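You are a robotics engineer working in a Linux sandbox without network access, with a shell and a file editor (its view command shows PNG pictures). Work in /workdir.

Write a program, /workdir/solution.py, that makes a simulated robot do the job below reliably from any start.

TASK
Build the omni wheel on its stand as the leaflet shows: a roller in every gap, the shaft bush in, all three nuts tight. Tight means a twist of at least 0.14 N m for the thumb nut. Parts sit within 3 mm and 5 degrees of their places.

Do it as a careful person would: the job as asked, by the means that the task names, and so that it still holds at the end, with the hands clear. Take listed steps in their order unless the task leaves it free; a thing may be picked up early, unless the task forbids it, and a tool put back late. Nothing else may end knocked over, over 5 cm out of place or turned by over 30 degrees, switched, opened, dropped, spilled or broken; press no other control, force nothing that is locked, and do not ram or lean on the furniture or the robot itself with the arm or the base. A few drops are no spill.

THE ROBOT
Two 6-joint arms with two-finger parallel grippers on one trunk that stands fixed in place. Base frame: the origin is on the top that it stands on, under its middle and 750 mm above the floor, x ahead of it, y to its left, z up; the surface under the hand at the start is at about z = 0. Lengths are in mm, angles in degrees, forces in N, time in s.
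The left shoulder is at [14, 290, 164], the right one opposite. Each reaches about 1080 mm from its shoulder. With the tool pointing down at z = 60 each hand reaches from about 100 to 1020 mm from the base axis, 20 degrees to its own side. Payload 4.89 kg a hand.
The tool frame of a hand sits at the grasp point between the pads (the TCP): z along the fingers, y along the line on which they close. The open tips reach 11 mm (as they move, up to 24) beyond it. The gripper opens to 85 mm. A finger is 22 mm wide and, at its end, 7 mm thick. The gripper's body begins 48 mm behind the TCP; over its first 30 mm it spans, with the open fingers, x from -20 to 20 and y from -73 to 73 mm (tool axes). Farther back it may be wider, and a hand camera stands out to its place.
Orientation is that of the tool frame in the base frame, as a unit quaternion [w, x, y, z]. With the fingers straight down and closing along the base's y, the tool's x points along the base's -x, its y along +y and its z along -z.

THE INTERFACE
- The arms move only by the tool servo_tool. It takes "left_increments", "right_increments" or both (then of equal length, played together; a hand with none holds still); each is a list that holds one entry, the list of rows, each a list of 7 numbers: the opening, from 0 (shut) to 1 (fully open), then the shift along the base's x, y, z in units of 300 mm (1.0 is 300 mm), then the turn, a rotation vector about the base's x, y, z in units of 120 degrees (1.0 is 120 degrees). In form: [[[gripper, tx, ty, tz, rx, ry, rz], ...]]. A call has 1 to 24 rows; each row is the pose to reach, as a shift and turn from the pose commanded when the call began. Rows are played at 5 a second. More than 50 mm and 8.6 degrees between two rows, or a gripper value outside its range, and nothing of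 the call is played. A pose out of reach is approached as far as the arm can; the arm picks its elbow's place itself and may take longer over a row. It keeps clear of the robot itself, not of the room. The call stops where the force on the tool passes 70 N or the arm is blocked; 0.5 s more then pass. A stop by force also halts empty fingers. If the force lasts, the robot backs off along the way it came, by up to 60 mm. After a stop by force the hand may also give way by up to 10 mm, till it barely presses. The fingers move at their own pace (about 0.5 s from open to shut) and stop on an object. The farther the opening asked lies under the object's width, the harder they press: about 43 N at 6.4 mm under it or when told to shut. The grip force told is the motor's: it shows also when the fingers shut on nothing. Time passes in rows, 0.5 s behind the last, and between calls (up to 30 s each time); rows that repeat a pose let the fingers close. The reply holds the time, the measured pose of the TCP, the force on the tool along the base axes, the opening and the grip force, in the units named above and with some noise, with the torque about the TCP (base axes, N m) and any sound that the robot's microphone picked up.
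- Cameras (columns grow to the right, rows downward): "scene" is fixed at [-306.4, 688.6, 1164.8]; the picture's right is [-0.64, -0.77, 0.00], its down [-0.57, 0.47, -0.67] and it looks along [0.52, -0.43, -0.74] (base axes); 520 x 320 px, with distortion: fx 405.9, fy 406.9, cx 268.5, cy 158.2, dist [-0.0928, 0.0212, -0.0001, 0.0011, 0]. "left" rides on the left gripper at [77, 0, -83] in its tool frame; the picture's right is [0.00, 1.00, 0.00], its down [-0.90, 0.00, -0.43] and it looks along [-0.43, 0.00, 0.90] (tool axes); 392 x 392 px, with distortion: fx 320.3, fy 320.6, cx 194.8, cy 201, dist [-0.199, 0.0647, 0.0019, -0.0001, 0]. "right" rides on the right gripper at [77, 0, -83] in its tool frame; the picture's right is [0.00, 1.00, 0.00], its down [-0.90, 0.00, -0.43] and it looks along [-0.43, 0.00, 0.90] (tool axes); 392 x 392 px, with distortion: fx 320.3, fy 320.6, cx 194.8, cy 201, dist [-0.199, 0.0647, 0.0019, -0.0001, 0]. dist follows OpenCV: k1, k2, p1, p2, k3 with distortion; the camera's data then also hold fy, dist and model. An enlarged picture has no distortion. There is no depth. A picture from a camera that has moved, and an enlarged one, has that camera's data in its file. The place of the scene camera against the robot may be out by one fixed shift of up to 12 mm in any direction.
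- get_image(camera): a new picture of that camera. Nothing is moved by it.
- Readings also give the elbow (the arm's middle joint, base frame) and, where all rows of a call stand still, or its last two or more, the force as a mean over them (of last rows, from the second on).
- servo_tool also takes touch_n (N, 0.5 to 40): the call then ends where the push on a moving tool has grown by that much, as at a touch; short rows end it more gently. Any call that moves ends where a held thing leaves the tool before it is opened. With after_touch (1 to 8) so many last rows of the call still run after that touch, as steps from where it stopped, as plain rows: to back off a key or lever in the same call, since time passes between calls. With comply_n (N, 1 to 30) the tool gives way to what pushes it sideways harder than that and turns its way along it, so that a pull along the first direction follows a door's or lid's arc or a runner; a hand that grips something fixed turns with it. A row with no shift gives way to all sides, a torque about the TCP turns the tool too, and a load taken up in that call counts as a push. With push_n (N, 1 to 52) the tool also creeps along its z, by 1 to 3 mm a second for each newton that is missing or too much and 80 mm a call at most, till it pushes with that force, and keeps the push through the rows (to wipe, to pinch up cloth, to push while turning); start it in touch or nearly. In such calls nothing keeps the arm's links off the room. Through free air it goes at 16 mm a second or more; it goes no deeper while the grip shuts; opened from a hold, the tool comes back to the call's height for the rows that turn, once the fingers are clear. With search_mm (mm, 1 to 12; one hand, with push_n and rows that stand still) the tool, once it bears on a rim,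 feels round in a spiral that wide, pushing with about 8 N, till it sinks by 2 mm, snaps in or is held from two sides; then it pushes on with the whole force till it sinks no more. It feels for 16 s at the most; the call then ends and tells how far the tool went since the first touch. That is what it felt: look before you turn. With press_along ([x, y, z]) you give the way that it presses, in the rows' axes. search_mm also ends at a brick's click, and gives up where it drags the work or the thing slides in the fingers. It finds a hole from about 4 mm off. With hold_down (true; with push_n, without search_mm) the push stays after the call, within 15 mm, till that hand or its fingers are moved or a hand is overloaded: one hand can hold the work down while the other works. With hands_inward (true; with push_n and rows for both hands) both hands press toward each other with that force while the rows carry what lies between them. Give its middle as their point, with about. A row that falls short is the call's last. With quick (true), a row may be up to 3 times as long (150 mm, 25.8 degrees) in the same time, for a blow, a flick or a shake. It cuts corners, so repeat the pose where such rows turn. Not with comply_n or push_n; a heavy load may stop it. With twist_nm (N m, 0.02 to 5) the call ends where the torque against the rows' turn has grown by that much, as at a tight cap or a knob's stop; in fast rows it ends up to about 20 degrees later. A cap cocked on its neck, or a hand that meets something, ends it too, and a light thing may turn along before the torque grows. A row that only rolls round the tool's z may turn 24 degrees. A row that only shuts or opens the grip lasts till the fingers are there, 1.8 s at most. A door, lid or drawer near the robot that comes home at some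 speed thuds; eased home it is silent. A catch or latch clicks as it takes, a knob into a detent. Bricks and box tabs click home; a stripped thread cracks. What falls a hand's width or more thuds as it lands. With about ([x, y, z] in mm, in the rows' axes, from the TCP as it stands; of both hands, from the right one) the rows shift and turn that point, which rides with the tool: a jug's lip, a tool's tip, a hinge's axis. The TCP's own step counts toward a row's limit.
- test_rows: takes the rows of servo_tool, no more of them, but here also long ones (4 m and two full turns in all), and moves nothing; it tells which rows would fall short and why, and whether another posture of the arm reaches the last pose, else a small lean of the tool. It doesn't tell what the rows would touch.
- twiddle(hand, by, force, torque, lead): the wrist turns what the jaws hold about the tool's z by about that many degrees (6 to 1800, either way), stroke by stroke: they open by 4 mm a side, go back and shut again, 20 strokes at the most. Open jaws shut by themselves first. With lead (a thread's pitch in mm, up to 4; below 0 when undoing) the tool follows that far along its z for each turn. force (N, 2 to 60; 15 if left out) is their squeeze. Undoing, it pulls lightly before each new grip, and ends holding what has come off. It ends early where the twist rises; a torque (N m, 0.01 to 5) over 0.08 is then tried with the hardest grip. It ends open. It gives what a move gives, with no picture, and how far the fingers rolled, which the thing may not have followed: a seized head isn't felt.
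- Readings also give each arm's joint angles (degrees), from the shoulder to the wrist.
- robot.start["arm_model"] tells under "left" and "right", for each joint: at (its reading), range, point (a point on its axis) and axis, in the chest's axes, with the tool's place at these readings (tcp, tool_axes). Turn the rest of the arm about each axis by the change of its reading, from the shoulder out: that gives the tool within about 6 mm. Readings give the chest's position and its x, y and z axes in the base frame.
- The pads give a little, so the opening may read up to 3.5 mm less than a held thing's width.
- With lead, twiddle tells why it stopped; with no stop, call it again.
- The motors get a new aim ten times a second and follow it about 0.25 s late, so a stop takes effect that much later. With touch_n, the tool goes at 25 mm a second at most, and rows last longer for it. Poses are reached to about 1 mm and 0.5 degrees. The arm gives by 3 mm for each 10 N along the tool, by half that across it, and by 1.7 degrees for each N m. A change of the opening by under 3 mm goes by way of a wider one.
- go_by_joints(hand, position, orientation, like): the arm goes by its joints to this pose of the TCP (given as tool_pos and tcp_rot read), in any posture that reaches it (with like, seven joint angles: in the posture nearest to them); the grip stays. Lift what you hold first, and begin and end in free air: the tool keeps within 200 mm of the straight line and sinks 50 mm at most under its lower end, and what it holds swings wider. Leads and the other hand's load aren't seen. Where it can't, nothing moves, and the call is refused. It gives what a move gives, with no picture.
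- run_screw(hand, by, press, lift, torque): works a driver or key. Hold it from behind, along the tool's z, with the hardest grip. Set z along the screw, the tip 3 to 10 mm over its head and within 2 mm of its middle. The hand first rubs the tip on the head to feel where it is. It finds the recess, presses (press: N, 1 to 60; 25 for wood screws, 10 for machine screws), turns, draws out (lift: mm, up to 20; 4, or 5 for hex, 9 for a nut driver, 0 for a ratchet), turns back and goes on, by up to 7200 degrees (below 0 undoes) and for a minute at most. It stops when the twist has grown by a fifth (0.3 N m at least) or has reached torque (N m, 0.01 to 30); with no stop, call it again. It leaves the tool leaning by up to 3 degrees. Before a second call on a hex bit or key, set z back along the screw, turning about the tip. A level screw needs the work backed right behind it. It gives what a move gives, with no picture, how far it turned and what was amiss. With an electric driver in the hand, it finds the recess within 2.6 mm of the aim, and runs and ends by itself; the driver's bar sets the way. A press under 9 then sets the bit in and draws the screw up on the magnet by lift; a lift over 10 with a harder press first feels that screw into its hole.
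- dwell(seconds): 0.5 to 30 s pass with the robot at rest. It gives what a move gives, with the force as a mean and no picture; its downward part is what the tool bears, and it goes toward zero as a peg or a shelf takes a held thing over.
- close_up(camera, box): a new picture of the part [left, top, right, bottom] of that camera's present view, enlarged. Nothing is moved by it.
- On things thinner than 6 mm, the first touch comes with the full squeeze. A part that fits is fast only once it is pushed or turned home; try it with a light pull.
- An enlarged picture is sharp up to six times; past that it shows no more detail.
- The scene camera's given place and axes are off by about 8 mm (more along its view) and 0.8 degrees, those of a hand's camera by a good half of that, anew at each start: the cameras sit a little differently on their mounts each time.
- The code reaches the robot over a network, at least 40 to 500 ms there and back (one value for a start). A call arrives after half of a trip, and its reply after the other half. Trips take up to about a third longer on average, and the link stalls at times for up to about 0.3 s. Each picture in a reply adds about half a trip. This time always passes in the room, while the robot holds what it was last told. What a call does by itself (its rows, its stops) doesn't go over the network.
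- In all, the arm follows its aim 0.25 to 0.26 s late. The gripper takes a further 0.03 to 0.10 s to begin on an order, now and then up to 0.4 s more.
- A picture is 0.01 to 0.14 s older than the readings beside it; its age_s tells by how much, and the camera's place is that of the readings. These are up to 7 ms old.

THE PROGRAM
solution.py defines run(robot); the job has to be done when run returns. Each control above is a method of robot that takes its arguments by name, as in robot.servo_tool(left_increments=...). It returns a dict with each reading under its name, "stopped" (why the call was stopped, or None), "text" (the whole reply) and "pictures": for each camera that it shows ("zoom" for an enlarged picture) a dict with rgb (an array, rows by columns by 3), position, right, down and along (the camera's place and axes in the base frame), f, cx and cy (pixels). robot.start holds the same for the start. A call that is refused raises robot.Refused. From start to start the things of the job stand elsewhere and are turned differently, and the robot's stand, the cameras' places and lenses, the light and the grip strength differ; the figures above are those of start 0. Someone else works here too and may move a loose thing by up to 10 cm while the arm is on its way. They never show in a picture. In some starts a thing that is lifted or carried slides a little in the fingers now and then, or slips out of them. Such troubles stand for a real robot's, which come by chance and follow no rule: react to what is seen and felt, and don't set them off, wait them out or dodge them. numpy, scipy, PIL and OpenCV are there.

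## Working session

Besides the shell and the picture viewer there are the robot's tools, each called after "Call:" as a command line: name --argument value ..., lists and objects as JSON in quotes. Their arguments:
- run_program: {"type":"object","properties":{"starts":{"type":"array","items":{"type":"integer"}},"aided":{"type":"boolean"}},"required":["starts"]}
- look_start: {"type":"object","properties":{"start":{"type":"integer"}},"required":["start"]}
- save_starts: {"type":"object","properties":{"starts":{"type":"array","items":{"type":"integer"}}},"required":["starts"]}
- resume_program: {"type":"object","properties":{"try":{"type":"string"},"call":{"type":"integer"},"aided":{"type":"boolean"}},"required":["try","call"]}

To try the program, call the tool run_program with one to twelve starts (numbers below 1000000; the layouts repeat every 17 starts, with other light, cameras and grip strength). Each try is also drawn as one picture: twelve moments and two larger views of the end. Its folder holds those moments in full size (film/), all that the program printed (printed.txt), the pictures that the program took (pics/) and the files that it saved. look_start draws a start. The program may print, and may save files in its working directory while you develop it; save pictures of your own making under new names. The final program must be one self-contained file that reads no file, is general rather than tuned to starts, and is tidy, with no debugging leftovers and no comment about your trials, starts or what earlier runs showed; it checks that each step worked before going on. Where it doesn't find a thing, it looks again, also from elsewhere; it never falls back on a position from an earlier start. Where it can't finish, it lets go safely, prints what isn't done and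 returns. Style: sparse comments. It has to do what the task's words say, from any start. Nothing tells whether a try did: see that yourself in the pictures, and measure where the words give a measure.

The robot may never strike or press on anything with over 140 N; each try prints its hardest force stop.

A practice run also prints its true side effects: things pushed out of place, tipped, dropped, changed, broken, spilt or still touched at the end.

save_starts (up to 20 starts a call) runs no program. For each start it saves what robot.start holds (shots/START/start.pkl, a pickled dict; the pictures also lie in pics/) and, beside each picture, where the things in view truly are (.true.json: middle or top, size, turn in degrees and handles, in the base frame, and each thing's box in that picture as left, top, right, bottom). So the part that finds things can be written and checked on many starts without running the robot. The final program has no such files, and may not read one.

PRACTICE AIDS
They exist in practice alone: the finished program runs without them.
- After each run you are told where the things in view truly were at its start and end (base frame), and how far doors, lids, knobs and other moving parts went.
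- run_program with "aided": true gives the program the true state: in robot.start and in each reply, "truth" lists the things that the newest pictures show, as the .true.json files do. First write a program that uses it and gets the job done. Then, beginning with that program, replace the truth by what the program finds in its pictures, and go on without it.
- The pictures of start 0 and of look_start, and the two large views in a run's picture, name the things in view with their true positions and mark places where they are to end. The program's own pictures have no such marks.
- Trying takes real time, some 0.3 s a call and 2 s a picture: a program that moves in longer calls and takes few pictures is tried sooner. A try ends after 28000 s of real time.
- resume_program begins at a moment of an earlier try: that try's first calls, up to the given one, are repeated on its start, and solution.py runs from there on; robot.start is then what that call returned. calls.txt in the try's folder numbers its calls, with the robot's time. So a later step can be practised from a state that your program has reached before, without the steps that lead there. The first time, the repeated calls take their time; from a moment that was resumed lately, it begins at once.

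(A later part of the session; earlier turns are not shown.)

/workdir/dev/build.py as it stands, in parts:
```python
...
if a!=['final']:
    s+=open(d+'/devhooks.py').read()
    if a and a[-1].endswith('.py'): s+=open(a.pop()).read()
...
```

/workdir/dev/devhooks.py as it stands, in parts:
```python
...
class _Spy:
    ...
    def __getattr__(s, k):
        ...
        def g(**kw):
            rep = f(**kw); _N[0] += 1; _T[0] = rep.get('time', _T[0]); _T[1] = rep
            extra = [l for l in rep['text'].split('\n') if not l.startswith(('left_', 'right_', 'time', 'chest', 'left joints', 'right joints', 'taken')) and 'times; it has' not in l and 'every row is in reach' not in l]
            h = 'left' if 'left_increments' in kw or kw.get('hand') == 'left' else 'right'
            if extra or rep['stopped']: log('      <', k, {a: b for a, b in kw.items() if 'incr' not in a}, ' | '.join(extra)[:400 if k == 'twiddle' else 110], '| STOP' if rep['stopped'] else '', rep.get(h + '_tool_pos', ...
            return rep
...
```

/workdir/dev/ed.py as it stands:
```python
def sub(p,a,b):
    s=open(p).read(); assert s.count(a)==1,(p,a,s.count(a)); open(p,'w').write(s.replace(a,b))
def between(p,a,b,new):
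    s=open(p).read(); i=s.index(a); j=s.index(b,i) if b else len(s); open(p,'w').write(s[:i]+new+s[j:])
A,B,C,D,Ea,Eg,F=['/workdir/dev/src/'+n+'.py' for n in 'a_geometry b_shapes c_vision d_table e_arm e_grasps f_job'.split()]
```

```bash
cd /workdir/runs; grep -n "PRINT\|70 N\|passed" 032_start87/log.txt | cut -c1-220; cat 032_start87/printed.txt | tail
```

```text
141:[318 539s] PRINT grey cover: it slipped out; trying again
179:[424 719s] PRINT roller: it does not go in; trying again
205:[500 840s]       < servo_tool {} stops so far: 1, the hardest at 70 N | stopped in row 1 (right hand): the force on the tool passed its limit a | STOP [365.5, -308.4, 48.7] [-0.5, 0.0, 0.5] 29.5
207:[501 842s]       < servo_tool {} stops so far: 1, the hardest at 70 N  [366.0, -308.2, 74.5] [0.6, -0.3, -0.4] 29.9
208:[503 848s]       < servo_tool {} stops so far: 1, the hardest at 70 N  [320.7, -19.4, 146.3] [0.3, -0.1, -0.6] 29.9
209:[504 851s]       < servo_tool {} stops so far: 1, the hardest at 70 N  [303.7, 93.4, 128.0] [-0.2, -0.1, -0.9] 29.9
211:[506 853s]       < servo_tool {} stops so far: 1, the hardest at 70 N  [305.5, 92.8, 119.6] [0.7, -0.6, -0.3] 29.9
212:[507 856s]       < servo_tool {'touch_n': 6} stops so far: 1, the hardest at 70 N  [305.7, 92.6, 100.7] [-1.5, 1.1, -0.6] 29.9
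213:[508 858s]       < servo_tool {} stops so far: 1, the hardest at 70 N  [305.7, 92.7, 100.7] [-0.1, 0.3, 0.6] 37.1
215:[509 860s]       < servo_tool {} stops so far: 1, the hardest at 70 N  [307.0, 91.9, 138.7] [0.0, 0.2, -0.8] 37.1
216:[512 863s]       < servo_tool {} stops so far: 1, the hardest at 70 N  [288.4, 120.4, 174.2] [-0.3, -0.3, -0.1] 84.7
219:[515 868s]       < servo_tool {} stops so far: 1, the hardest at 70 N  [430.1, -277.9, 124.0] [-0.7, 0.7, -0.6] 84.7
220:[518 871s]       < servo_tool {} stops so far: 1, the hardest at 70 N  [454.8, -317.9, 129.8] [-0.1, -0.9, 0.6] 84.7
223:[522 879s]       < servo_tool {} stops so far: 1, the hardest at 70 N  [449.6, -308.5, 86.3] [0.7, 0.0, -0.5] 42.2
224:[523 881s]       < servo_tool {} stops so far: 1, the hardest at 70 N  [448.6, -307.3, 78.8] [1.0, 0.0, 0.6] 42.2
226:[525 883s]       < servo_tool {} stops so far: 1, the hardest at 70 N  [450.5, -308.1, 68.5] [0.2, 0.6, 0.1] 42.2
227:[526 885s]       < servo_tool {'touch_n': 6} stops so far: 1, the hardest at 70 N  [451.9, -308.3, 49.6] [0.3, 0.4, -0.1] 42.2
228:[527 887s]       < servo_tool {} stops so far: 1, the hardest at 70 N  [451.9, -308.3, 49.5] [-0.3, -0.1, 0.1] 30.0
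230:[528 889s]       < servo_tool {} stops so far: 1, the hardest at 70 N  [451.8, -307.8, 74.3] [0.0, 0.0, -0.6] 30.0
231:[530 894s]       < servo_tool {} stops so far: 1, the hardest at 70 N  [279.1, 51.3, 128.0] [0.2, -0.4, -1.0] 30.0
269:[532 897s]       < servo_tool {} stops so far: 1, the hardest at 70 N  [279.5, 49.7, 121.0] [-1.0, 0.6, -0.5] 30.0
270:[533 900s]       < servo_tool {'touch_n': 6} stops so far: 1, the hardest at 70 N  [279.3, 49.7, 100.4] [0.9, -0.5, -0.7] 30.0
271:[534 902s]       < servo_tool {} stops so far: 1, the hardest at 70 N  [279.3, 49.7, 100.5] [0.4, 1.2, -1.0] 37.3
273:[535 904s]       < servo_tool {} stops so far: 1, the hardest at 70 N  [278.4, 50.8, 136.8] [0.0, 0.2, 0.1] 37.3
274:[538 907s]       < servo_tool {} stops so far: 1, the hardest at 70 N  [313.0, 49.4, 172.4] [0.8, 1.0, 0.0] 85.1
277:[541 911s]       < servo_tool {} stops so far: 1, the hardest at 70 N  [462.4, -147.5, 130.6] [-0.1, -0.4, 0.3] 85.1
278:[544 914s]       < servo_tool {} stops so far: 1, the hardest at 70 N  [410.7, -148.9, 126.5] [0.2, -0.3, -0.9] 85.1
281:[548 921s]       < servo_tool {} stops so far: 1, the hardest at 70 N  [449.9, -151.5, 78.7] [0.4, -0.7, 0.1] 42.1
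283:[550 923s]       < servo_tool {} stops so far: 1, the hardest at 70 N  [449.0, -151.8, 69.5] [0.3, 0.1, 0.2] 42.1
284:[551 925s]       < servo_tool {'touch_n': 6} stops so far: 1, the hardest at 70 N  [448.5, -151.5, 48.9] [-0.4, 0.3, -0.3] 42.1
285:[552 927s]       < servo_tool {} stops so far: 1, the hardest at 70 N  [448.6, -151.5, 49.3] [0.3, 0.3, 1.7] 30.3
287:[553 929s]       < servo_tool {} stops so far: 1, the hardest at 70 N  [448.6, -151.4, 73.5] [0.5, 0.2, 0.5] 30.3
288:[555 933s]       < servo_tool {} stops so far: 1, the hardest at 70 N  [301.4, 7.1, 127.3] [0.7, -0.3, -1.2] 30.2
326:[557 936s]       < servo_tool {} stops so far: 1, the hardest at 70 N  [304.5, 6.9, 121.3] [-0.2, -0.3, 0.1] 30.2
327:[558 939s]       < servo_tool {'touch_n': 6} stops so far: 1, the hardest at 70 N  [304.9, 6.2, 101.7] [-0.2, 0.6, 1.0] 30.2
328:[559 941s]       < servo_tool {} stops so far: 1, the hardest at 70 N  [304.9, 6.2, 101.7] [-0.3, 0.1, 0.0] 37.1
330:[560 943s]       < servo_tool {} stops so far: 1, the hardest at 70 N  [304.3, 5.2, 140.0] [-0.8, 0.5, -0.3] 37.1
331:[563 946s]       < servo_tool {} stops so far: 1, the hardest at 70 N  [320.1, 35.4, 172.0] [1.1, -0.1, -0.1] 85.2
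334:[566 950s]       < servo_tool {} stops so far: 1, the hardest at 70 N  [376.9, -176.1, 118.9] [0.9, 0.1, 0.4] 85.2
335:[569 954s]       < servo_tool {} stops so far: 1, the hardest at 70 N  [355.2, -215.6, 125.9] [-0.4, -0.7, -0.3] 85.2
338:[573 958s]       < servo_tool {} stops so far: 1, the hardest at 70 N  [364.0, -204.3, 79.0] [-0.2, 1.0, -0.6] 41.9
340:[575 960s]       < servo_tool {} stops so far: 1, the hardest at 70 N  [363.8, -204.4, 70.2] [-0.4, 0.3, -0.3] 41.9
341:[576 962s]       < servo_tool {'touch_n': 6} stops so far: 1, the hardest at 70 N  [365.0, -203.5, 49.1] [0.2, 0.1, 0.0] 41.9
342:[577 964s]       < servo_tool {} stops so far: 1, the hardest at 70 N  [365.0, -203.7, 49.2] [-1.1, -0.7, 0.9] 30.4
344:[578 966s]       < servo_tool {} stops so far: 1, the hardest at 70 N  [363.2, -203.3, 73.7] [-1.0, -1.4, -0.7] 30.0
345:[580 970s]       < servo_tool {} stops so far: 1, the hardest at 70 N  [353.5, 6.3, 128.1] [-0.1, -0.2, -0.7] 30.0
347:[582 972s]       < servo_tool {} stops so far: 1, the hardest at 70 N  [355.1, 5.9, 121.6] [-0.3, 0.7, 0.6] 30.0
348:[583 974s]       < servo_tool {'touch_n': 6} stops so far: 1, the hardest at 70 N  [355.1, 5.8, 101.1] [-1.3, 1.8, 2.0] 30.0
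349:[584 976s]       < servo_tool {} stops so far: 1, the hardest at 70 N  [355.5, 4.7, 100.7] [-0.5, 0.2, 0.1] 37.2
351:[585 978s]       < servo_tool {} stops so far: 1, the hardest at 70 N  [356.7, 5.3, 138.3] [0.2, 0.0, 0.1] 37.2
352:[588 982s]       < servo_tool {} stops so far: 1, the hardest at 70 N  [336.7, 34.2, 173.5] [0.3, 0.0, 0.0] 85.5
355:[591 988s]       < servo_tool {} stops so far: 1, the hardest at 70 N  [361.7, -470.6, 320.0] [0.4, -0.3, 0.1] 85.5
356:[593 992s]       < servo_tool {} stops so far: 1, the hardest at 70 N  [459.0, 229.3, 162.3] [0.1, 0.0, 0.1] 85.1
357:[596 995s]       < servo_tool {} stops so far: 1, the hardest at 70 N  [410.3, 265.0, 162.2] [1.0, -0.4, -0.4] 85.1
360:[600 1003s]       < servo_tool {} stops so far: 1, the hardest at 70 N  [434.3, 249.2, 55.7] [-0.4, -0.2, -0.5] 85.1
362:[602 1005s]       < servo_tool {} stops so far: 1, the hardest at 70 N  [436.0, 247.5, 45.6] [-0.5, 0.9, -0.7] 85.1
363:[603 1007s]       < servo_tool {'touch_n': 6} stops so far: 1, the hardest at 70 N  [436.6, 247.7, 26.4] [-1.1, -0.2, 0.4] 85.1
364:[604 1010s]       < servo_tool {} stops so far: 1, the hardest at 70 N  [436.6, 247.6, 26.7] [0.3, 0.4, -0.4] 72.9
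366:[605 1011s]       < servo_tool {} stops so far: 1, the hardest at 70 N  [437.4, 248.3, 50.2] [-0.8, 0.2, -0.2] 72.9
367:[607 1016s]       < servo_tool {} stops so far: 1, the hardest at 70 N  [330.1, 49.7, 126.5] [0.0, -0.1, 0.0] 72.9
369:[609 1018s]       < servo_tool {} stops so far: 1, the hardest at 70 N  [329.4, 49.4, 119.7] [-0.3, 0.5, -0.5] 72.9
370:[610 1021s]       < servo_tool {'touch_n': 6} stops so far: 1, the hardest at 70 N | stopped in row 9 (left hand): the force on the tool changed by as much  | STOP [330.0, 49.2, 100.0] [-0.3, -1.4, -0.3] 72.9
371:[611 1022s]       < servo_tool {} stops so far: 1, the hardest at 70 N  [330.0, 49.2, 100.1] [-1.0, 0.0, 0.5] 79.9
373:[612 1024s]       < servo_tool {} stops so far: 1, the hardest at 70 N  [328.4, 50.2, 139.0] [-0.3, 0.9, -0.4] 79.9
374:[615 1028s]       < servo_tool {} stops so far: 1, the hardest at 70 N  [356.8, 33.3, 224.6] [0.5, -0.1, -0.9] 85.2
377:[618 1033s]       < servo_tool {} stops so far: 1, the hardest at 70 N  [361.6, 471.1, 320.8] [0.2, 0.4, 0.0] 85.2
378:[620 1036s]       < servo_tool {} stops so far: 1, the hardest at 70 N  [475.6, -440.2, 148.3] [0.0, -0.1, 0.4] 85.5
379:[623 1039s]       < servo_tool {} stops so far: 1, the hardest at 70 N  [422.1, -438.3, 150.1] [-0.5, -0.1, -0.2] 85.5
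382:[627 1044s]       < servo_tool {} stops so far: 1, the hardest at 70 N  [442.5, -435.8, 104.7] [-0.9, 0.2, 0.1] 44.2
384:[629 1046s]       < servo_tool {} stops so far: 1, the hardest at 70 N  [441.6, -436.2, 94.9] [0.0, -0.3, -0.4] 44.2
385:[630 1048s]       < servo_tool {'touch_n': 6} stops so far: 1, the hardest at 70 N  [442.9, -436.9, 75.5] [-0.4, 0.3, 0.1] 44.2
386:[631 1051s]       < servo_tool {} stops so far: 1, the hardest at 70 N  [442.7, -436.9, 75.7] [-0.6, -0.4, 0.4] 31.4
388:[632 1052s]       < servo_tool {} stops so far: 1, the hardest at 70 N  [443.4, -436.5, 100.7] [-0.1, -0.1, 0.2] 31.4
389:[634 1056s]       < servo_tool {} stops so far: 1, the hardest at 70 N | stopped in row 9 (right hand): the held thing left the tool; the comman | STOP [428.8, -386.4, 182.6] [0.1, -0.3, 0.9] 23.2
390:[634 1056s] PRINT bush: it slipped out; trying again
391:[636 1058s]       < servo_tool {} stops so far: 1, the hardest at 70 N  [474.8, -447.7, 186.2] [0.0, 0.1, 0.2] 85.0
392:[639 1061s]       < servo_tool {} stops so far: 1, the hardest at 70 N  [413.5, -425.0, 185.3] [0.2, -0.9, 0.5] 85.0
394:[642 1066s]       < servo_tool {} stops so far: 1, the hardest at 70 N  [470.0, -450.8, 147.4] [0.1, -1.1, 0.0] 85.0
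395:[645 1070s]       < servo_tool {} stops so far: 1, the hardest at 70 N  [419.2, -429.6, 150.3] [0.0, 0.7, 0.4] 85.0
398:[649 1075s]       < servo_tool {} stops so far: 1, the hardest at 70 N  [438.2, -437.0, 106.2] [0.0, 0.0, 0.1] 45.0
400:[651 1077s]       < servo_tool {} stops so far: 1, the hardest at 70 N  [438.0, -436.9, 96.8] [-0.1, -1.6, 0.1] 45.0
401:[652 1079s]       < servo_tool {'touch_n': 6} stops so far: 1, the hardest at 70 N  [437.1, -436.8, 76.0] [0.5, 0.0, 0.6] 45.0
402:[653 1081s]       < servo_tool {} stops so far: 1, the hardest at 70 N  [437.1, -436.8, 76.2] [0.2, 0.3, 2.5] 31.5
404:[654 1083s]       < servo_tool {} stops so far: 1, the hardest at 70 N  [437.0, -437.4, 99.9] [-0.1, 0.4, -0.7] 31.5
405:[656 1089s]       < servo_tool {} stops so far: 1, the hardest at 70 N  [335.2, 10.5, 184.6] [-0.1, -0.2, -1.9] 31.5
406:[657 1090s]       < servo_tool {} stops so far: 1, the hardest at 70 N  [327.0, 47.2, 184.4] [0.3, 0.1, -1.1] 31.4
444:[659 1094s]       < servo_tool {} stops so far: 1, the hardest at 70 N  [327.4, 46.9, 178.0] [-0.3, -0.2, -0.9] 31.4
445:[660 1099s]       < servo_tool {'touch_n': 6} stops so far: 1, the hardest at 70 N  [329.0, 49.2, 119.5] [-0.2, 0.8, -0.8] 31.4
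446:[661 1101s]       < servo_tool {} stops so far: 1, the hardest at 70 N  [329.0, 49.2, 119.5] [0.5, -0.5, 0.0] 38.4
448:[662 1103s]       < servo_tool {} stops so far: 1, the hardest at 70 N  [329.7, 49.3, 155.6] [-0.4, 0.3, 0.7] 38.4
449:[664 1105s]       < servo_tool {} stops so far: 1, the hardest at 70 N  [328.3, 50.0, 147.1] [1.9, 0.4, -0.6] 38.4
450:[665 1107s]       < servo_tool {} stops so far: 1, the hardest at 70 N  [328.3, 50.0, 147.0] [0.3, -1.0, -0.3] 0.3
452:[666 1110s]       < servo_tool {'touch_n': 15} stops so far: 1, the hardest at 70 N | stopped in row 13 (right hand): the force on the tool changed by as muc | STOP [329.9, 50.2, 121.8] [0.7, 0.9, 0.9] 0.3
453:[667 1112s]       < servo_tool {} stops so far: 1, the hardest at 70 N  [330.4, 49.4, 156.2] [-0.3, -0.4, 0.4] 0.3
454:[668 1114s]       < servo_tool {} stops so far: 1, the hardest at 70 N  [330.4, 49.4, 156.0] [-0.7, -0.4, 0.3] 50.4
456:[671 1117s]       < servo_tool {} stops so far: 1, the hardest at 70 N  [353.7, 73.4, 180.1] [-0.4, -0.3, 0.3] 85.3
459:[674 1123s]       < servo_tool {} stops so far: 1, the hardest at 70 N  [374.0, -58.3, 98.6] [0.5, 0.3, 0.2] 85.3
460:[677 1126s]       < servo_tool {} stops so far: 1, the hardest at 70 N  [311.5, -28.2, 159.1] [0.9, 0.3, 0.0] 85.3
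463:[681 1134s]       < servo_tool {} stops so far: 1, the hardest at 70 N  [345.5, -43.2, 59.0] [-0.5, 0.1, -0.6] 32.3
465:[683 1136s]       < servo_tool {} stops so far: 1, the hardest at 70 N  [343.3, -42.3, 49.3] [0.4, -0.1, 0.6] 32.3
466:[684 1138s]       < servo_tool {'touch_n': 6} stops so far: 1, the hardest at 70 N  [342.3, -42.3, 29.0] [-0.1, -0.7, -0.1] 32.3
467:[685 1140s]       < servo_tool {} stops so far: 1, the hardest at 70 N  [342.3, -42.3, 29.2] [-0.4, 0.5, 0.7] 19.3
469:[686 1142s]       < servo_tool {} stops so far: 1, the hardest at 70 N  [342.6, -44.4, 54.0] [0.0, 0.9, 0.2] 19.3
470:[688 1146s]       < servo_tool {} stops so far: 1, the hardest at 70 N  [356.8, 51.2, 141.8] [0.0, -0.1, -0.2] 19.3
472:[690 1148s]       < servo_tool {} stops so far: 1, the hardest at 70 N  [357.4, 49.1, 132.5] [-0.1, 0.9, -0.2] 19.3
473:[691 1150s]       < servo_tool {'touch_n': 6} stops so far: 1, the hardest at 70 N  [359.1, 50.3, 124.1] [0.3, 0.6, 2.2] 19.3
474:[692 1154s]       < servo_tool {'twist_nm': 0.12} stops so far: 1, the hardest at 70 N  [357.5, 48.7, 122.2] [1.6, -3.2, 0.3] 19.3
475:[693 1156s]       < servo_tool {} stops so far: 1, the hardest at 70 N  [357.4, 49.0, 122.4] [0.7, -0.7, 0.7] 30.2
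476:[694 1157s]       < servo_tool {'touch_n': 6} stops so far: 1, the hardest at 70 N  [358.2, 49.5, 123.2] [0.9, 0.1, -0.5] 30.2
477:[695 1159s]       < servo_tool {} stops so far: 1, the hardest at 70 N  [358.2, 49.5, 123.2] [0.1, -0.4, -0.7] 27.0
478:[696 1163s]       < servo_tool {} stops so far: 1, the hardest at 70 N  [357.6, 49.3, 123.9] [0.4, -0.4, -0.4] 27.0
479:[697 1164s]       < servo_tool {} stops so far: 1, the hardest at 70 N  [357.5, 49.6, 123.9] [-0.5, 0.9, 0.4] 19.9
480:[698 1168s]       < servo_tool {'twist_nm': 0.12} stops so far: 1, the hardest at 70 N  [358.3, 50.4, 123.2] [0.6, 0.3, -0.1] 19.0
482:[699 1169s]       < servo_tool {} stops so far: 1, the hardest at 70 N  [358.3, 50.4, 123.1] [-0.2, -0.4, 0.5] 26.9
483:[700 1173s]       < servo_tool {} stops so far: 1, the hardest at 70 N  [357.5, 50.3, 123.0] [-0.3, 0.3, -0.1] 26.9
484:[701 1174s]       < servo_tool {} stops so far: 1, the hardest at 70 N  [357.6, 49.9, 123.0] [1.8, -1.1, 0.4] 19.9
485:[702 1179s]       < servo_tool {'twist_nm': 0.12} stops so far: 1, the hardest at 70 N  [358.2, 50.1, 123.7] [3.8, 1.0, -0.4] 19.9
487:[703 1181s]       < servo_tool {} stops so far: 1, the hardest at 70 N  [358.0, 50.4, 123.8] [-0.3, -0.5, 0.0] 27.4
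488:[704 1185s]       < servo_tool {} stops so far: 1, the hardest at 70 N  [358.6, 50.0, 123.4] [0.4, -0.2, -0.9] 27.8
489:[705 1186s]       < servo_tool {} stops so far: 1, the hardest at 70 N  [358.6, 49.9, 123.3] [0.6, 0.4, 0.1] 19.1
490:[706 1190s]       < servo_tool {'twist_nm': 0.12} stops so far: 1, the hardest at 70 N  [358.0, 50.0, 123.2] [3.4, 1.3, -0.1] 19.1
492:[707 1192s]       < servo_tool {} stops so far: 1, the hardest at 70 N  [357.2, 49.7, 123.2] [-0.1, -0.4, 0.2] 26.8
493:[708 1196s]       < servo_tool {} stops so far: 1, the hardest at 70 N  [357.2, 50.1, 123.2] [0.8, 0.7, 0.0] 26.8
< truncated lines 124-270 >
...:[890 1552s]       < servo_tool {'touch_n': 6} stops so far: 1, the hardest at 70 N  [316.5, -146.3, 37.8] [-0.2, -0.5, -0.4] 31.8
689:[891 1554s]       < servo_tool {} stops so far: 1, the hardest at 70 N  [316.5, -146.2, 37.9] [-0.7, 0.7, -0.1] 19.8
691:[892 1556s]       < servo_tool {} stops so far: 1, the hardest at 70 N  [317.0, -146.5, 64.7] [-0.2, 0.8, -0.6] 19.8
692:[894 1560s]       < servo_tool {} stops so far: 1, the hardest at 70 N  [316.1, 28.7, 140.6] [-0.1, -0.8, -1.0] 19.8
694:[896 1562s]       < servo_tool {} stops so far: 1, the hardest at 70 N  [317.7, 25.2, 131.4] [-0.6, 0.6, -0.4] 19.8
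695:[897 1564s]       < servo_tool {'touch_n': 6} stops so far: 1, the hardest at 70 N  [315.6, 25.1, 122.8] [2.8, 3.6, -0.3] 19.8
696:[898 1570s]       < servo_tool {'twist_nm': 0.12} stops so far: 1, the hardest at 70 N  [315.8, 26.7, 121.8] [7.3, 1.8, 1.6] 19.8
697:[899 1572s]       < servo_tool {} stops so far: 1, the hardest at 70 N  [315.8, 26.6, 121.8] [0.3, 0.0, -0.4] 30.0
698:[900 1573s]       < servo_tool {'touch_n': 6} stops so far: 1, the hardest at 70 N  [314.4, 26.1, 123.8] [-0.6, 0.1, 0.0] 30.0
699:[901 1575s]       < servo_tool {} stops so far: 1, the hardest at 70 N  [314.4, 26.0, 123.7] [-0.8, 0.1, -0.8] 27.4
700:[902 1579s]       < servo_tool {} stops so far: 1, the hardest at 70 N  [315.0, 26.1, 122.3] [0.5, -0.5, -0.2] 27.4
701:[903 1580s]       < servo_tool {} stops so far: 1, the hardest at 70 N  [314.7, 25.4, 122.5] [1.2, -4.2, 1.2] 19.3
702:[904 1585s]       < servo_tool {'twist_nm': 0.12} stops so far: 1, the hardest at 70 N  [316.2, 26.0, 123.5] [3.4, 1.3, -0.1] 19.3
704:[905 1586s]       < servo_tool {} stops so far: 1, the hardest at 70 N  [315.1, 25.6, 123.7] [0.1, 0.1, -0.1] 26.8
705:[906 1590s]       < servo_tool {} stops so far: 1, the hardest at 70 N  [314.7, 25.2, 123.5] [0.3, -0.5, -0.1] 26.8
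706:[907 1591s]       < servo_tool {} stops so far: 1, the hardest at 70 N  [314.7, 25.1, 123.5] [1.2, -0.9, 0.0] 20.2
707:[908 1595s]       < servo_tool {'twist_nm': 0.12} stops so far: 1, the hardest at 70 N  [316.3, 27.1, 123.4] [6.1, 1.8, 0.2] 18.8
709:[909 1597s]       < servo_tool {} stops so far: 1, the hardest at 70 N  [316.3, 27.0, 123.4] [-0.2, 0.1, 1.0] 26.7
710:[910 1601s]       < servo_tool {} stops so far: 1, the hardest at 70 N  [314.4, 25.7, 123.2] [-1.0, -0.3, 0.8] 26.7
711:[911 1602s]       < servo_tool {} stops so far: 1, the hardest at 70 N  [314.6, 25.3, 123.1] [0.9, -2.5, 0.5] 19.8
712:[912 1606s]       < servo_tool {'twist_nm': 0.12} stops so far: 1, the hardest at 70 N  [316.0, 26.2, 122.5] [1.8, 3.3, -1.1] 19.3
714:[913 1608s]       < servo_tool {} stops so far: 1, the hardest at 70 N  [316.0, 26.2, 122.4] [0.2, -1.0, 0.4] 26.7
715:[914 1612s]       < servo_tool {} stops so far: 1, the hardest at 70 N  [315.4, 25.5, 123.2] [-0.5, 0.6, -1.2] 26.7
716:[915 1614s]       < servo_tool {} stops so far: 1, the hardest at 70 N  [315.5, 25.3, 123.2] [0.5, -0.9, -0.6] 20.1
717:[916 1618s]       < servo_tool {'twist_nm': 0.12} stops so far: 1, the hardest at 70 N  [315.8, 25.6, 123.6] [3.3, 0.4, -0.4] 19.0
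719:[917 1619s]       < servo_tool {} stops so far: 1, the hardest at 70 N  [314.4, 26.1, 123.8] [0.7, -0.3, -0.4] 26.9
720:[918 1623s]       < servo_tool {} stops so far: 1, the hardest at 70 N  [315.1, 26.0, 122.9] [0.6, -0.7, -0.4] 26.9
721:[919 1624s]       < servo_tool {} stops so far: 1, the hardest at 70 N  [315.2, 25.6, 122.9] [0.7, -2.4, 0.9] 20.1
722:[920 1628s]       < servo_tool {'twist_nm': 0.12} stops so far: 1, the hardest at 70 N  [316.0, 26.5, 123.0] [4.0, 1.6, 0.3] 19.3
724:[921 1630s]       < servo_tool {} stops so far: 1, the hardest at 70 N  [315.3, 25.9, 122.8] [0.2, 0.3, 0.0] 26.9
725:[922 1634s]       < servo_tool {} stops so far: 1, the hardest at 70 N  [314.5, 25.6, 123.2] [-0.5, -0.1, 1.1] 26.9
726:[923 1635s]       < servo_tool {} stops so far: 1, the hardest at 70 N  [314.7, 25.1, 123.2] [1.0, -2.7, 0.1] 20.0
727:[924 1639s]       < servo_tool {'twist_nm': 0.12} stops so far: 1, the hardest at 70 N  [316.1, 26.0, 122.9] [6.4, 2.8, 1.0] 18.9
730:[926 1641s]       < servo_tool {} stops so far: 1, the hardest at 70 N  [316.0, 26.0, 122.9] [-0.7, -1.2, 0.1] 26.6
731:[927 1643s]       < servo_tool {} stops so far: 1, the hardest at 70 N  [315.3, 26.4, 135.8] [0.3, 0.1, 0.4] 26.6
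732:[929 1649s]       < servo_tool {} stops so far: 1, the hardest at 70 N  [311.8, 20.7, 137.0] [0.3, 0.0, 1.0] 26.6
733:[930 1652s]       < servo_tool {'touch_n': 6} stops so far: 1, the hardest at 70 N  [311.4, 20.1, 114.5] [1.2, -0.5, -0.1] 26.6
734:[931 1653s]       < servo_tool {} stops so far: 1, the hardest at 70 N  [311.4, 20.1, 114.6] [-0.6, 0.6, 0.5] 26.6
735:[932 1655s]       < servo_tool {} stops so far: 1, the hardest at 70 N  [316.1, 20.0, 115.1] [0.0, 0.3, 0.4] 26.6
736:[933 1656s]       < servo_tool {} stops so far: 1, the hardest at 70 N  [316.2, 20.0, 115.1] [1.7, -0.5, 0.3] 19.9
737:[934 1659s]       < servo_tool {'twist_nm': 0.18200000000000002} stops so far: 1, the hardest at 70 N  [310.8, 23.0, 115.1] [4.3, -0.2, -1.0] 19.9
739:[935 1660s]       < servo_tool {} stops so far: 1, the hardest at 70 N  [310.8, 23.0, 115.1] [0.0, 0.2, -0.2] 26.7
740:[936 1663s]       < servo_tool {} stops so far: 1, the hardest at 70 N  [315.6, 20.2, 115.9] [0.5, 0.1, -0.2] 26.7
741:[937 1664s]       < servo_tool {} stops so far: 1, the hardest at 70 N  [315.9, 20.2, 116.0] [1.2, -0.6, 0.2] 19.7
742:[938 1667s]       < servo_tool {'twist_nm': 0.18200000000000002} stops so far: 1, the hardest at 70 N  [311.1, 23.2, 115.7] [6.8, -0.7, 1.6] 19.7
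744:[939 1669s]       < servo_tool {} stops so far: 1, the hardest at 70 N  [311.0, 23.2, 115.7] [-0.1, -0.6, -1.3] 26.6
745:[940 1672s]       < servo_tool {} stops so far: 1, the hardest at 70 N  [315.3, 19.5, 115.4] [-0.1, 0.0, 0.1] 26.6
746:[941 1673s]       < servo_tool {} stops so far: 1, the hardest at 70 N  [315.7, 19.6, 115.5] [2.5, 0.1, -0.3] 19.8
747:[942 1676s]       < servo_tool {'twist_nm': 0.18200000000000002} stops so far: 1, the hardest at 70 N  [310.3, 23.0, 115.2] [1.4, -5.5, 2.7] 19.4
749:[943 1678s]       < servo_tool {} stops so far: 1, the hardest at 70 N  [310.3, 23.1, 115.1] [0.2, 0.2, -0.6] 27.1
750:[944 1680s]       < servo_tool {} stops so far: 1, the hardest at 70 N  [315.2, 19.4, 115.0] [-0.2, -0.2, 0.7] 27.1
751:[945 1682s]       < servo_tool {} stops so far: 1, the hardest at 70 N  [315.9, 19.4, 115.1] [2.6, 0.1, 1.1] 19.4
752:[946 1684s]       < servo_tool {'twist_nm': 0.18200000000000002} stops so far: 1, the hardest at 70 N  [310.3, 22.9, 114.9] [1.0, -2.9, 0.7] 18.9
754:[947 1686s]       < servo_tool {} stops so far: 1, the hardest at 70 N  [310.1, 23.1, 114.9] [0.4, 0.0, 0.0] 27.1
755:[948 1689s]       < servo_tool {} stops so far: 1, the hardest at 70 N  [315.2, 21.1, 115.2] [1.1, 0.2, 0.7] 27.1
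756:[949 1690s]       < servo_tool {} stops so far: 1, the hardest at 70 N  [315.6, 21.0, 115.3] [2.2, -0.6, -0.4] 19.3
757:[950 1694s]       < servo_tool {'twist_nm': 0.18200000000000002} stops so far: 1, the hardest at 70 N | stopped in row 9 (right hand): the torque grew by the amount asked; the | STOP [309.7, 22.2, 115.1] [0.4, -1.3, 
759:[951 1695s]       < servo_tool {} stops so far: 1, the hardest at 70 N  [309.7, 22.2, 115.1] [0.2, -0.7, -0.6] 27.0
760:[952 1698s]       < servo_tool {} stops so far: 1, the hardest at 70 N  [314.8, 19.1, 115.7] [-0.7, 0.3, 0.9] 27.0
761:[953 1699s]       < servo_tool {} stops so far: 1, the hardest at 70 N  [315.7, 19.1, 116.3] [2.9, -0.4, 1.0] 19.5
762:[954 1702s]       < servo_tool {'twist_nm': 0.18200000000000002} stops so far: 1, the hardest at 70 N  [309.8, 22.6, 115.5] [2.7, -5.0, 1.0] 19.4
764:[955 1704s]       < servo_tool {} stops so far: 1, the hardest at 70 N  [309.8, 22.6, 115.5] [0.4, 0.3, -0.2] 27.2
765:[956 1706s]       < servo_tool {} stops so far: 1, the hardest at 70 N  [315.4, 20.5, 115.4] [-0.3, 0.3, -0.7] 27.2
766:[957 1708s]       < servo_tool {} stops so far: 1, the hardest at 70 N  [315.5, 20.5, 115.6] [-0.6, 0.4, 1.3] 19.6
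767:[958 1711s]       < servo_tool {'twist_nm': 0.18200000000000002} stops so far: 1, the hardest at 70 N  [310.4, 22.9, 115.3] [2.8, -1.5, -0.1] 19.1
769:[959 1713s]       < servo_tool {} stops so far: 1, the hardest at 70 N  [310.4, 22.9, 115.3] [0.6, -0.4, -0.1] 27.2
770:[960 1716s]       < servo_tool {} stops so far: 1, the hardest at 70 N  [316.2, 20.5, 114.0] [-0.1, -0.2, -0.3] 27.2
771:[961 1717s]       < servo_tool {} stops so far: 1, the hardest at 70 N  [315.3, 20.3, 114.3] [-1.9, -0.5, 0.0] 19.6
772:[962 1718s]       < servo_tool {'twist_nm': 0.18200000000000002} stops so far: 1, the hardest at 70 N | stopped in row 3 (right hand): the torque grew by the amount asked; the | STOP [315.1, 19.8, 114.4] [-0.5, 1.1, 
774:[963 1720s]       < servo_tool {} stops so far: 1, the hardest at 70 N  [315.1, 19.8, 114.3] [-1.1, 0.0, 0.0] 26.7
775:[964 1721s]       < servo_tool {} stops so far: 1, the hardest at 70 N  [315.2, 20.0, 115.1] [0.7, -0.4, -0.6] 26.7
776:[965 1722s]       < servo_tool {} stops so far: 1, the hardest at 70 N  [315.2, 19.9, 115.2] [-0.2, 0.9, 1.1] 19.6
777:[966 1726s]       < servo_tool {'twist_nm': 0.25200000000000006} stops so far: 1, the hardest at 70 N  [310.0, 22.7, 115.1] [1.6, -2.2, -0.2] 19.1
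779:[967 1727s]       < servo_tool {} stops so far: 1, the hardest at 70 N  [309.6, 23.5, 115.0] [-0.9, -0.5, 0.5] 27.1
780:[968 1730s]       < servo_tool {} stops so far: 1, the hardest at 70 N  [315.2, 20.2, 115.1] [0.1, 0.4, -0.5] 27.1
781:[969 1732s]       < servo_tool {} stops so far: 1, the hardest at 70 N  [315.4, 20.2, 115.3] [0.4, -0.4, 0.6] 19.7
782:[970 1735s]       < servo_tool {'twist_nm': 0.25200000000000006} stops so far: 1, the hardest at 70 N  [310.2, 22.5, 115.2] [2.9, -1.6, 0.5] 19.4
784:[971 1737s]       < servo_tool {} stops so far: 1, the hardest at 70 N  [309.7, 23.5, 116.4] [0.4, 0.3, 0.1] 26.5
786:[972 1739s]       < servo_tool {} stops so far: 1, the hardest at 70 N  [309.8, 24.1, 151.4] [-0.2, 0.8, -0.5] 26.5
787:[975 1742s]       < servo_tool {} stops so far: 1, the hardest at 70 N  [344.0, 41.8, 184.5] [0.4, 0.6, 0.3] 85.2
790:[978 1746s]       < servo_tool {} stops so far: 1, the hardest at 70 N  [362.3, 50.8, 138.0] [-0.3, -0.1, 0.0] 26.8
791:[979 1748s]       < servo_tool {'touch_n': 6} stops so far: 1, the hardest at 70 N  [363.9, 49.3, 114.4] [-0.3, 0.4, 0.5] 26.8
792:[980 1750s]       < servo_tool {} stops so far: 1, the hardest at 70 N  [363.9, 49.3, 114.5] [0.4, 0.3, -0.9] 26.8
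793:[981 1752s]       < servo_tool {} stops so far: 1, the hardest at 70 N  [362.7, 54.0, 115.7] [-0.9, 0.8, 0.2] 26.8
794:[982 1753s]       < servo_tool {} stops so far: 1, the hardest at 70 N  [363.5, 53.0, 115.7] [2.4, -4.2, 0.4] 20.0
795:[983 1755s]       < servo_tool {'twist_nm': 0.18200000000000002} stops so far: 1, the hardest at 70 N | stopped in row 5 (right hand): the torque grew by the amount asked; the | STOP [364.0, 50.1, 115.7] [-0.3, -0.5,
797:[984 1756s]       < servo_tool {} stops so far: 1, the hardest at 70 N  [364.0, 50.1, 115.6] [0.6, -0.6, -0.2] 27.0
798:[985 1758s]       < servo_tool {} stops so far: 1, the hardest at 70 N  [363.3, 52.9, 115.5] [0.4, -0.4, -0.3] 27.0
799:[986 1760s]       < servo_tool {} stops so far: 1, the hardest at 70 N  [363.5, 52.6, 115.7] [1.7, -1.9, 1.1] 20.4
800:[987 1762s]       < servo_tool {'twist_nm': 0.18200000000000002} stops so far: 1, the hardest at 70 N | stopped in row 5 (right hand): the torque grew by the amount asked; the | STOP [363.9, 50.2, 115.7] [-0.9, 0.4, 
802:[988 1763s]       < servo_tool {} stops so far: 1, the hardest at 70 N  [363.9, 50.3, 115.6] [-0.2, -0.7, -0.9] 27.2
803:[989 1765s]       < servo_tool {} stops so far: 1, the hardest at 70 N  [363.0, 52.1, 114.9] [0.5, -0.2, 0.3] 27.2
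804:[990 1766s]       < servo_tool {} stops so far: 1, the hardest at 70 N  [362.9, 52.4, 115.2] [0.8, -0.1, 1.4] 20.1
805:[991 1769s]       < servo_tool {'twist_nm': 0.25200000000000006} stops so far: 1, the hardest at 70 N | stopped in row 6 (right hand): the torque grew by the amount asked; the | STOP [365.4, 49.6, 115.0] [1.2, -0.2, 
807:[992 1770s]       < servo_tool {} stops so far: 1, the hardest at 70 N  [365.4, 49.6, 114.9] [0.7, -0.1, -0.4] 25.7
809:[993 1773s]       < servo_tool {} stops so far: 1, the hardest at 70 N  [366.0, 48.7, 151.7] [-0.7, 0.1, 0.1] 25.7
811:[995 1778s]       < servo_tool {} stops so far: 1, the hardest at 70 N  [312.8, 80.9, 136.8] [-0.1, -0.4, -0.9] 25.7
812:[996 1780s]       < servo_tool {'touch_n': 6} stops so far: 1, the hardest at 70 N  [311.2, 79.8, 115.1] [0.1, 0.2, 0.2] 25.7
813:[997 1781s]       < servo_tool {} stops so far: 1, the hardest at 70 N  [311.2, 79.7, 115.2] [0.8, -0.9, 0.2] 25.7
814:[998 1783s]       < servo_tool {} stops so far: 1, the hardest at 70 N  [310.1, 77.0, 115.5] [0.0, 0.6, 0.1] 25.7
815:[999 1784s]       < servo_tool {} stops so far: 1, the hardest at 70 N  [309.7, 76.5, 115.4] [-0.9, -3.5, 0.8] 19.7
816:[1000 1786s]       < servo_tool {'twist_nm': 0.18200000000000002} stops so far: 1, the hardest at 70 N | stopped in row 4 (right hand): the torque grew by the amount asked; the | STOP [310.1, 77.3, 115.3] [-1.1, -0.4
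818:[1001 1787s]       < servo_tool {} stops so far: 1, the hardest at 70 N  [310.2, 77.3, 115.4] [0.3, 0.1, 0.7] 27.3
819:[1002 1789s]       < servo_tool {} stops so far: 1, the hardest at 70 N  [310.1, 77.3, 115.2] [0.1, -0.7, 0.4] 27.3
820:[1003 1790s]       < servo_tool {} stops so far: 1, the hardest at 70 N  [309.7, 76.6, 115.2] [-1.8, -2.2, 1.0] 19.4
821:[1004 1792s]       < servo_tool {'twist_nm': 0.18200000000000002} stops so far: 1, the hardest at 70 N | stopped in row 4 (right hand): the torque grew by the amount asked; the | STOP [310.6, 77.3, 115.2] [-1.0, -0.3
823:[1005 1793s]       < servo_tool {} stops so far: 1, the hardest at 70 N  [310.6, 77.3, 115.2] [-0.4, -0.6, -0.1] 27.2
824:[1006 1794s]       < servo_tool {} stops so far: 1, the hardest at 70 N  [309.9, 77.2, 115.1] [0.1, -0.1, 0.5] 27.2
825:[1007 1796s]       < servo_tool {} stops so far: 1, the hardest at 70 N  [309.7, 76.6, 115.0] [-1.2, -0.5, -0.2] 19.4
826:[1008 1798s]       < servo_tool {'twist_nm': 0.25200000000000006} stops so far: 1, the hardest at 70 N | stopped in row 5 (right hand): the torque grew by the amount asked; the | STOP [311.0, 78.1, 115.1] [-0.8, 0.3,
828:[1009 1799s]       < servo_tool {} stops so far: 1, the hardest at 70 N  [311.0, 78.1, 115.1] [0.5, -0.2, -0.6] 26.2
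830:[1010 1801s]       < servo_tool {} stops so far: 1, the hardest at 70 N  [311.0, 77.0, 153.1] [0.1, 0.6, 0.7] 26.2
831:[1010 1801s] PRINT The wheel is built.
832:[1012 1807s]       < servo_tool {} stops so far: 1, the hardest at 70 N  [357.7, -468.9, 321.6] [-0.3, -0.9, -0.4] 26.2
grey cover: it slipped out; trying again
roller: it does not go in; trying again
bush: it slipped out; trying again
The wheel is built.
```

```bash
cd /workdir/dev; python3 - <<'E'
from ed import *
sub('devhooks.py',"'right joints', 'taken'))","'right joints', 'taken', 'stops so far'))")
E
cd ../runs; sed -n 200,207p 032_start87/log.txt | cut -c1-230; sed -n '499,501p' 032_start87/calls.txt | cut -c1-400; for r in 87 88 91; do echo == $r; grep -B20 "does not go in" 032_start$r/log.txt | sed 's/stopped in row/row/; s/(right hand): the force on the tool changed.*STOP//' | cut -c1-150 | sed -n '1,8p;18,21p'; done
```

```text
[487 819s]   fit check_seated roller [484, 487] [354.31  92.8   72.55] tilt 90.2 ax -30 yaw 156.8 d [ 0.15  1.18 -0.45] [0.1 0.2 0.2] score 0.81
[487 819s] === STEP 12 roller real 1049
[493 827s]   examine right roller [ 362.8 -308.7   24.3] 10 [490, 493] -> [ 363.87 -307.28   20.9 ] tilt 90.1 ax 179 yaw -90.7 score 0.77
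[494 827s]   plan seat pick [  0.   0. -91.] put [  0.  -0. 120.] [-27.15   0.     0.  ]
[497 834s]   fit pick roller [497] [ 365.38 -308.79   21.02] tilt 89.5 ax 179 yaw -178.9 d [ 1.51 -1.51  0.12] [-0.   0.5  0.6] score 0.87
[500 840s]       < servo_tool {} stops so far: 1, the hardest at 70 N | stopped in row 1 (right hand): the force on the tool passed its limit a | STOP [365.5, -308.4, 48.7] [-0.5, 0.0, 0.5] 29.5
[500 840s]   grip 21.0 -> 29.5 [ 365.18 -308.82   48.24] err [0. 0. 0.] F [-0.5  0.   0.5]
[501 842s]       < servo_tool {} stops so far: 1, the hardest at 70 N  [366.0, -308.2, 74.5] [0.6, -0.3, -0.4] 29.9
499 838.6 s servo_tool
500 839.9 s servo_tool
501 841.6 s servo_tool
== 87
[382 652s]   examine right roller [ 448.6 -205.3   22.3] 10 [379, 382] -> [ 450.07 -203.73   21.82] tilt 90.1 ax -1 yaw 90.7 score 0.76
[383 652s]   plan seat pick [ 0. -0. 89.] put [ 0.  0. -0.] [-27.15   0.     0.  ]
[386 659s]   fit pick roller [386] [ 448.74 -203.62   21.84] tilt 89.0 ax 0 yaw 2.4 d [-1.33  0.11  0.02] [ 0.  -1.   0.7] score 0.80
[389 665s]   grip 21.0 -> 30.0 [ 448.18 -203.42   49.74] err [-0.49  0.16  0.72] F [ 0.2 -0.1  2.7]
[393 672s]   fit measure_load roller [393] [378.06  51.09 101.16] tilt 89.9 ax -91 yaw -29.0 d [-0.46  1.7  -0.25] [-0.  0. -0.] score 0.89
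[395 676s]       < servo_tool {'touch_n': 6} row 6  [379.7, 47.0, 113.5] [1.4, 0.1, 2.7] 30.0
[397 678s]   fit measure_load roller [397] [378.26  47.27  96.49] tilt 89.7 ax -91 yaw -79.0 d [-0.    0.02 -0.  ] [-0. -0. -0.] score 0.85
[399 682s]       < servo_tool {'touch_n': 6} row 6  [381.0, 48.0, 112.1] [-0.5, 0.5, 0.1] 30.0
[419 711s]       < servo_tool {'touch_n': 6} row 6  [380.3, 45.4, 113.7] [0.9, 0.6, 2.4] 30.0
[421 713s]   fit measure_load roller [421] [378.29  46.31  96.09] tilt 90.3 ax -91 yaw 33.1 d [-0.   -0.01 -0.  ] [ 0. -0. -0.] score 0.85
[423 717s]       < servo_tool {'touch_n': 6} row 6  [381.8, 47.5, 112.9] [0.6, 1.3, 1.0] 30.0
[424 719s] PRINT roller: it does not go in; trying again
== 88
[248 343s]   examine right roller [ 345.9 -210.3   21.4] 10 [245, 248] -> [ 347.84 -209.32   22.74] tilt 90.3 ax -178 yaw 84.3 score 0.77
[249 343s]   plan seat pick [ 0.  0. 92.] put [  0.   0. -30.] [-27.15   0.    -0.  ]
[252 346s]   fit pick roller [252] [ 347.86 -209.22   22.68] tilt 90.3 ax -176 yaw 3.4 d [ 0.02  0.1  -0.06] [ 0.  -0.3  1.7] score 0.81
[255 350s]   grip 21.0 -> 30.2 [ 348.42 -208.94   50.09] err [0.52 0.25 0.23] F [ 0.2 -1.  -0.1]
[259 356s]   fit measure_load roller [259] [373.18 -74.85  73.63] tilt 90.3 ax 60 yaw -78.1 d [-1.23  0.13 -0.55] [-0.  0.  0.] score 0.73
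[261 360s]       < servo_tool {'touch_n': 6} row 9  [374.9, -74.7, 76.6] [-0.4, 0.1, 0.2] 30.2
[263 361s]   fit measure_load roller [263] [373.19 -75.34  70.52] tilt 90.3 ax 60 yaw -116.7 d [-0.57 -0.98 -0.01] [ 0. -0.  0.] score 0.71
[265 364s]       < servo_tool {'touch_n': 6} row 5  [375.2, -73.9, 88.9] [0.0, -0.1, 0.5] 30.2
[285 385s]       < servo_tool {'touch_n': 6} row 9  [374.6, -75.1, 76.6] [-0.3, 0.4, -0.4] 30.2
[287 386s]   fit measure_load roller [287] [373.65 -75.76  70.13] tilt 90.2 ax 60 yaw -72.3 d [0.05 0.02 0.02] [ 0. -0. -0.] score 0.75
[289 389s]       < servo_tool {'touch_n': 6} row 5  [375.4, -74.4, 88.8] [-0.6, -0.8, -0.8] 30.2
[290 390s] PRINT roller: it does not go in; trying again
== 91
[183 283s]   fit measure_load roller [183] [283.93 -23.15  68.52] tilt 90.0 ax -121 yaw -30.8 d [-0.14  0.57  1.73] [-0.2 -0.1  0.1] score 0.33
[183 283s]   fit measure_load roller [183] [292.17 -28.47  76.01] tilt 90.1 ax -121 yaw -30.5 d [-0.5   0.39  1.25] [ 0. -0. -0.] score 0.27
[183 283s]   fit measure_load roller [183] [288.84 -25.77  74.82] tilt 89.8 ax -121 yaw -31.5 d [-3.82  3.08  4.06] [-0.1  0.2  0.2] score 0.62
[183 283s]   fit measure_load roller [183] [292.11 -28.75  79.88] tilt 90.0 ax -121 yaw -30.7 d [-0.57  0.12  1.11] [-0.  0.  0.] score 0.35
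[183 283s]   fit measure_load roller [183] [289.2  -25.94  74.21] tilt 89.9 ax -121 yaw -31.1 d [-3.47  2.9   7.45] [-0.1  0.   0.1] score 0.60
[185 287s]       < servo_tool {'touch_n': 6} row 6  [287.1, -24.3, 83.9] [0.6, 0.4, -1.1] 31.1
[187 288s]   fit measure_load roller [187] [287.54 -25.69  70.86] tilt 89.9 ax -121 yaw 149.7 d [-0.05  0.04 -0.03] [-0.1  0.1  0.1] score 0.72
[189 292s]       < servo_tool {'touch_n': 6} row 8  [287.4, -24.6, 79.1] [-0.7, -0.1, 2.9] 31.1
[209 317s]       < servo_tool {'touch_n': 6} row 8  [286.5, -26.6, 78.2] [-0.8, 0.2, 0.5] 31.1
[211 319s]   fit measure_load roller [211] [286.57 -26.88  71.1 ] tilt 89.9 ax -120 yaw 150.2 d [-0.04 -0.06 -0.  ] [-0.1  0.1  0.2] score 0.86
[213 322s]       < servo_tool {'touch_n': 6} row 8  [286.8, -25.2, 77.8] [-0.3, -0.3, 0.1] 31.1
[214 324s] PRINT roller: it does not go in; trying again
```

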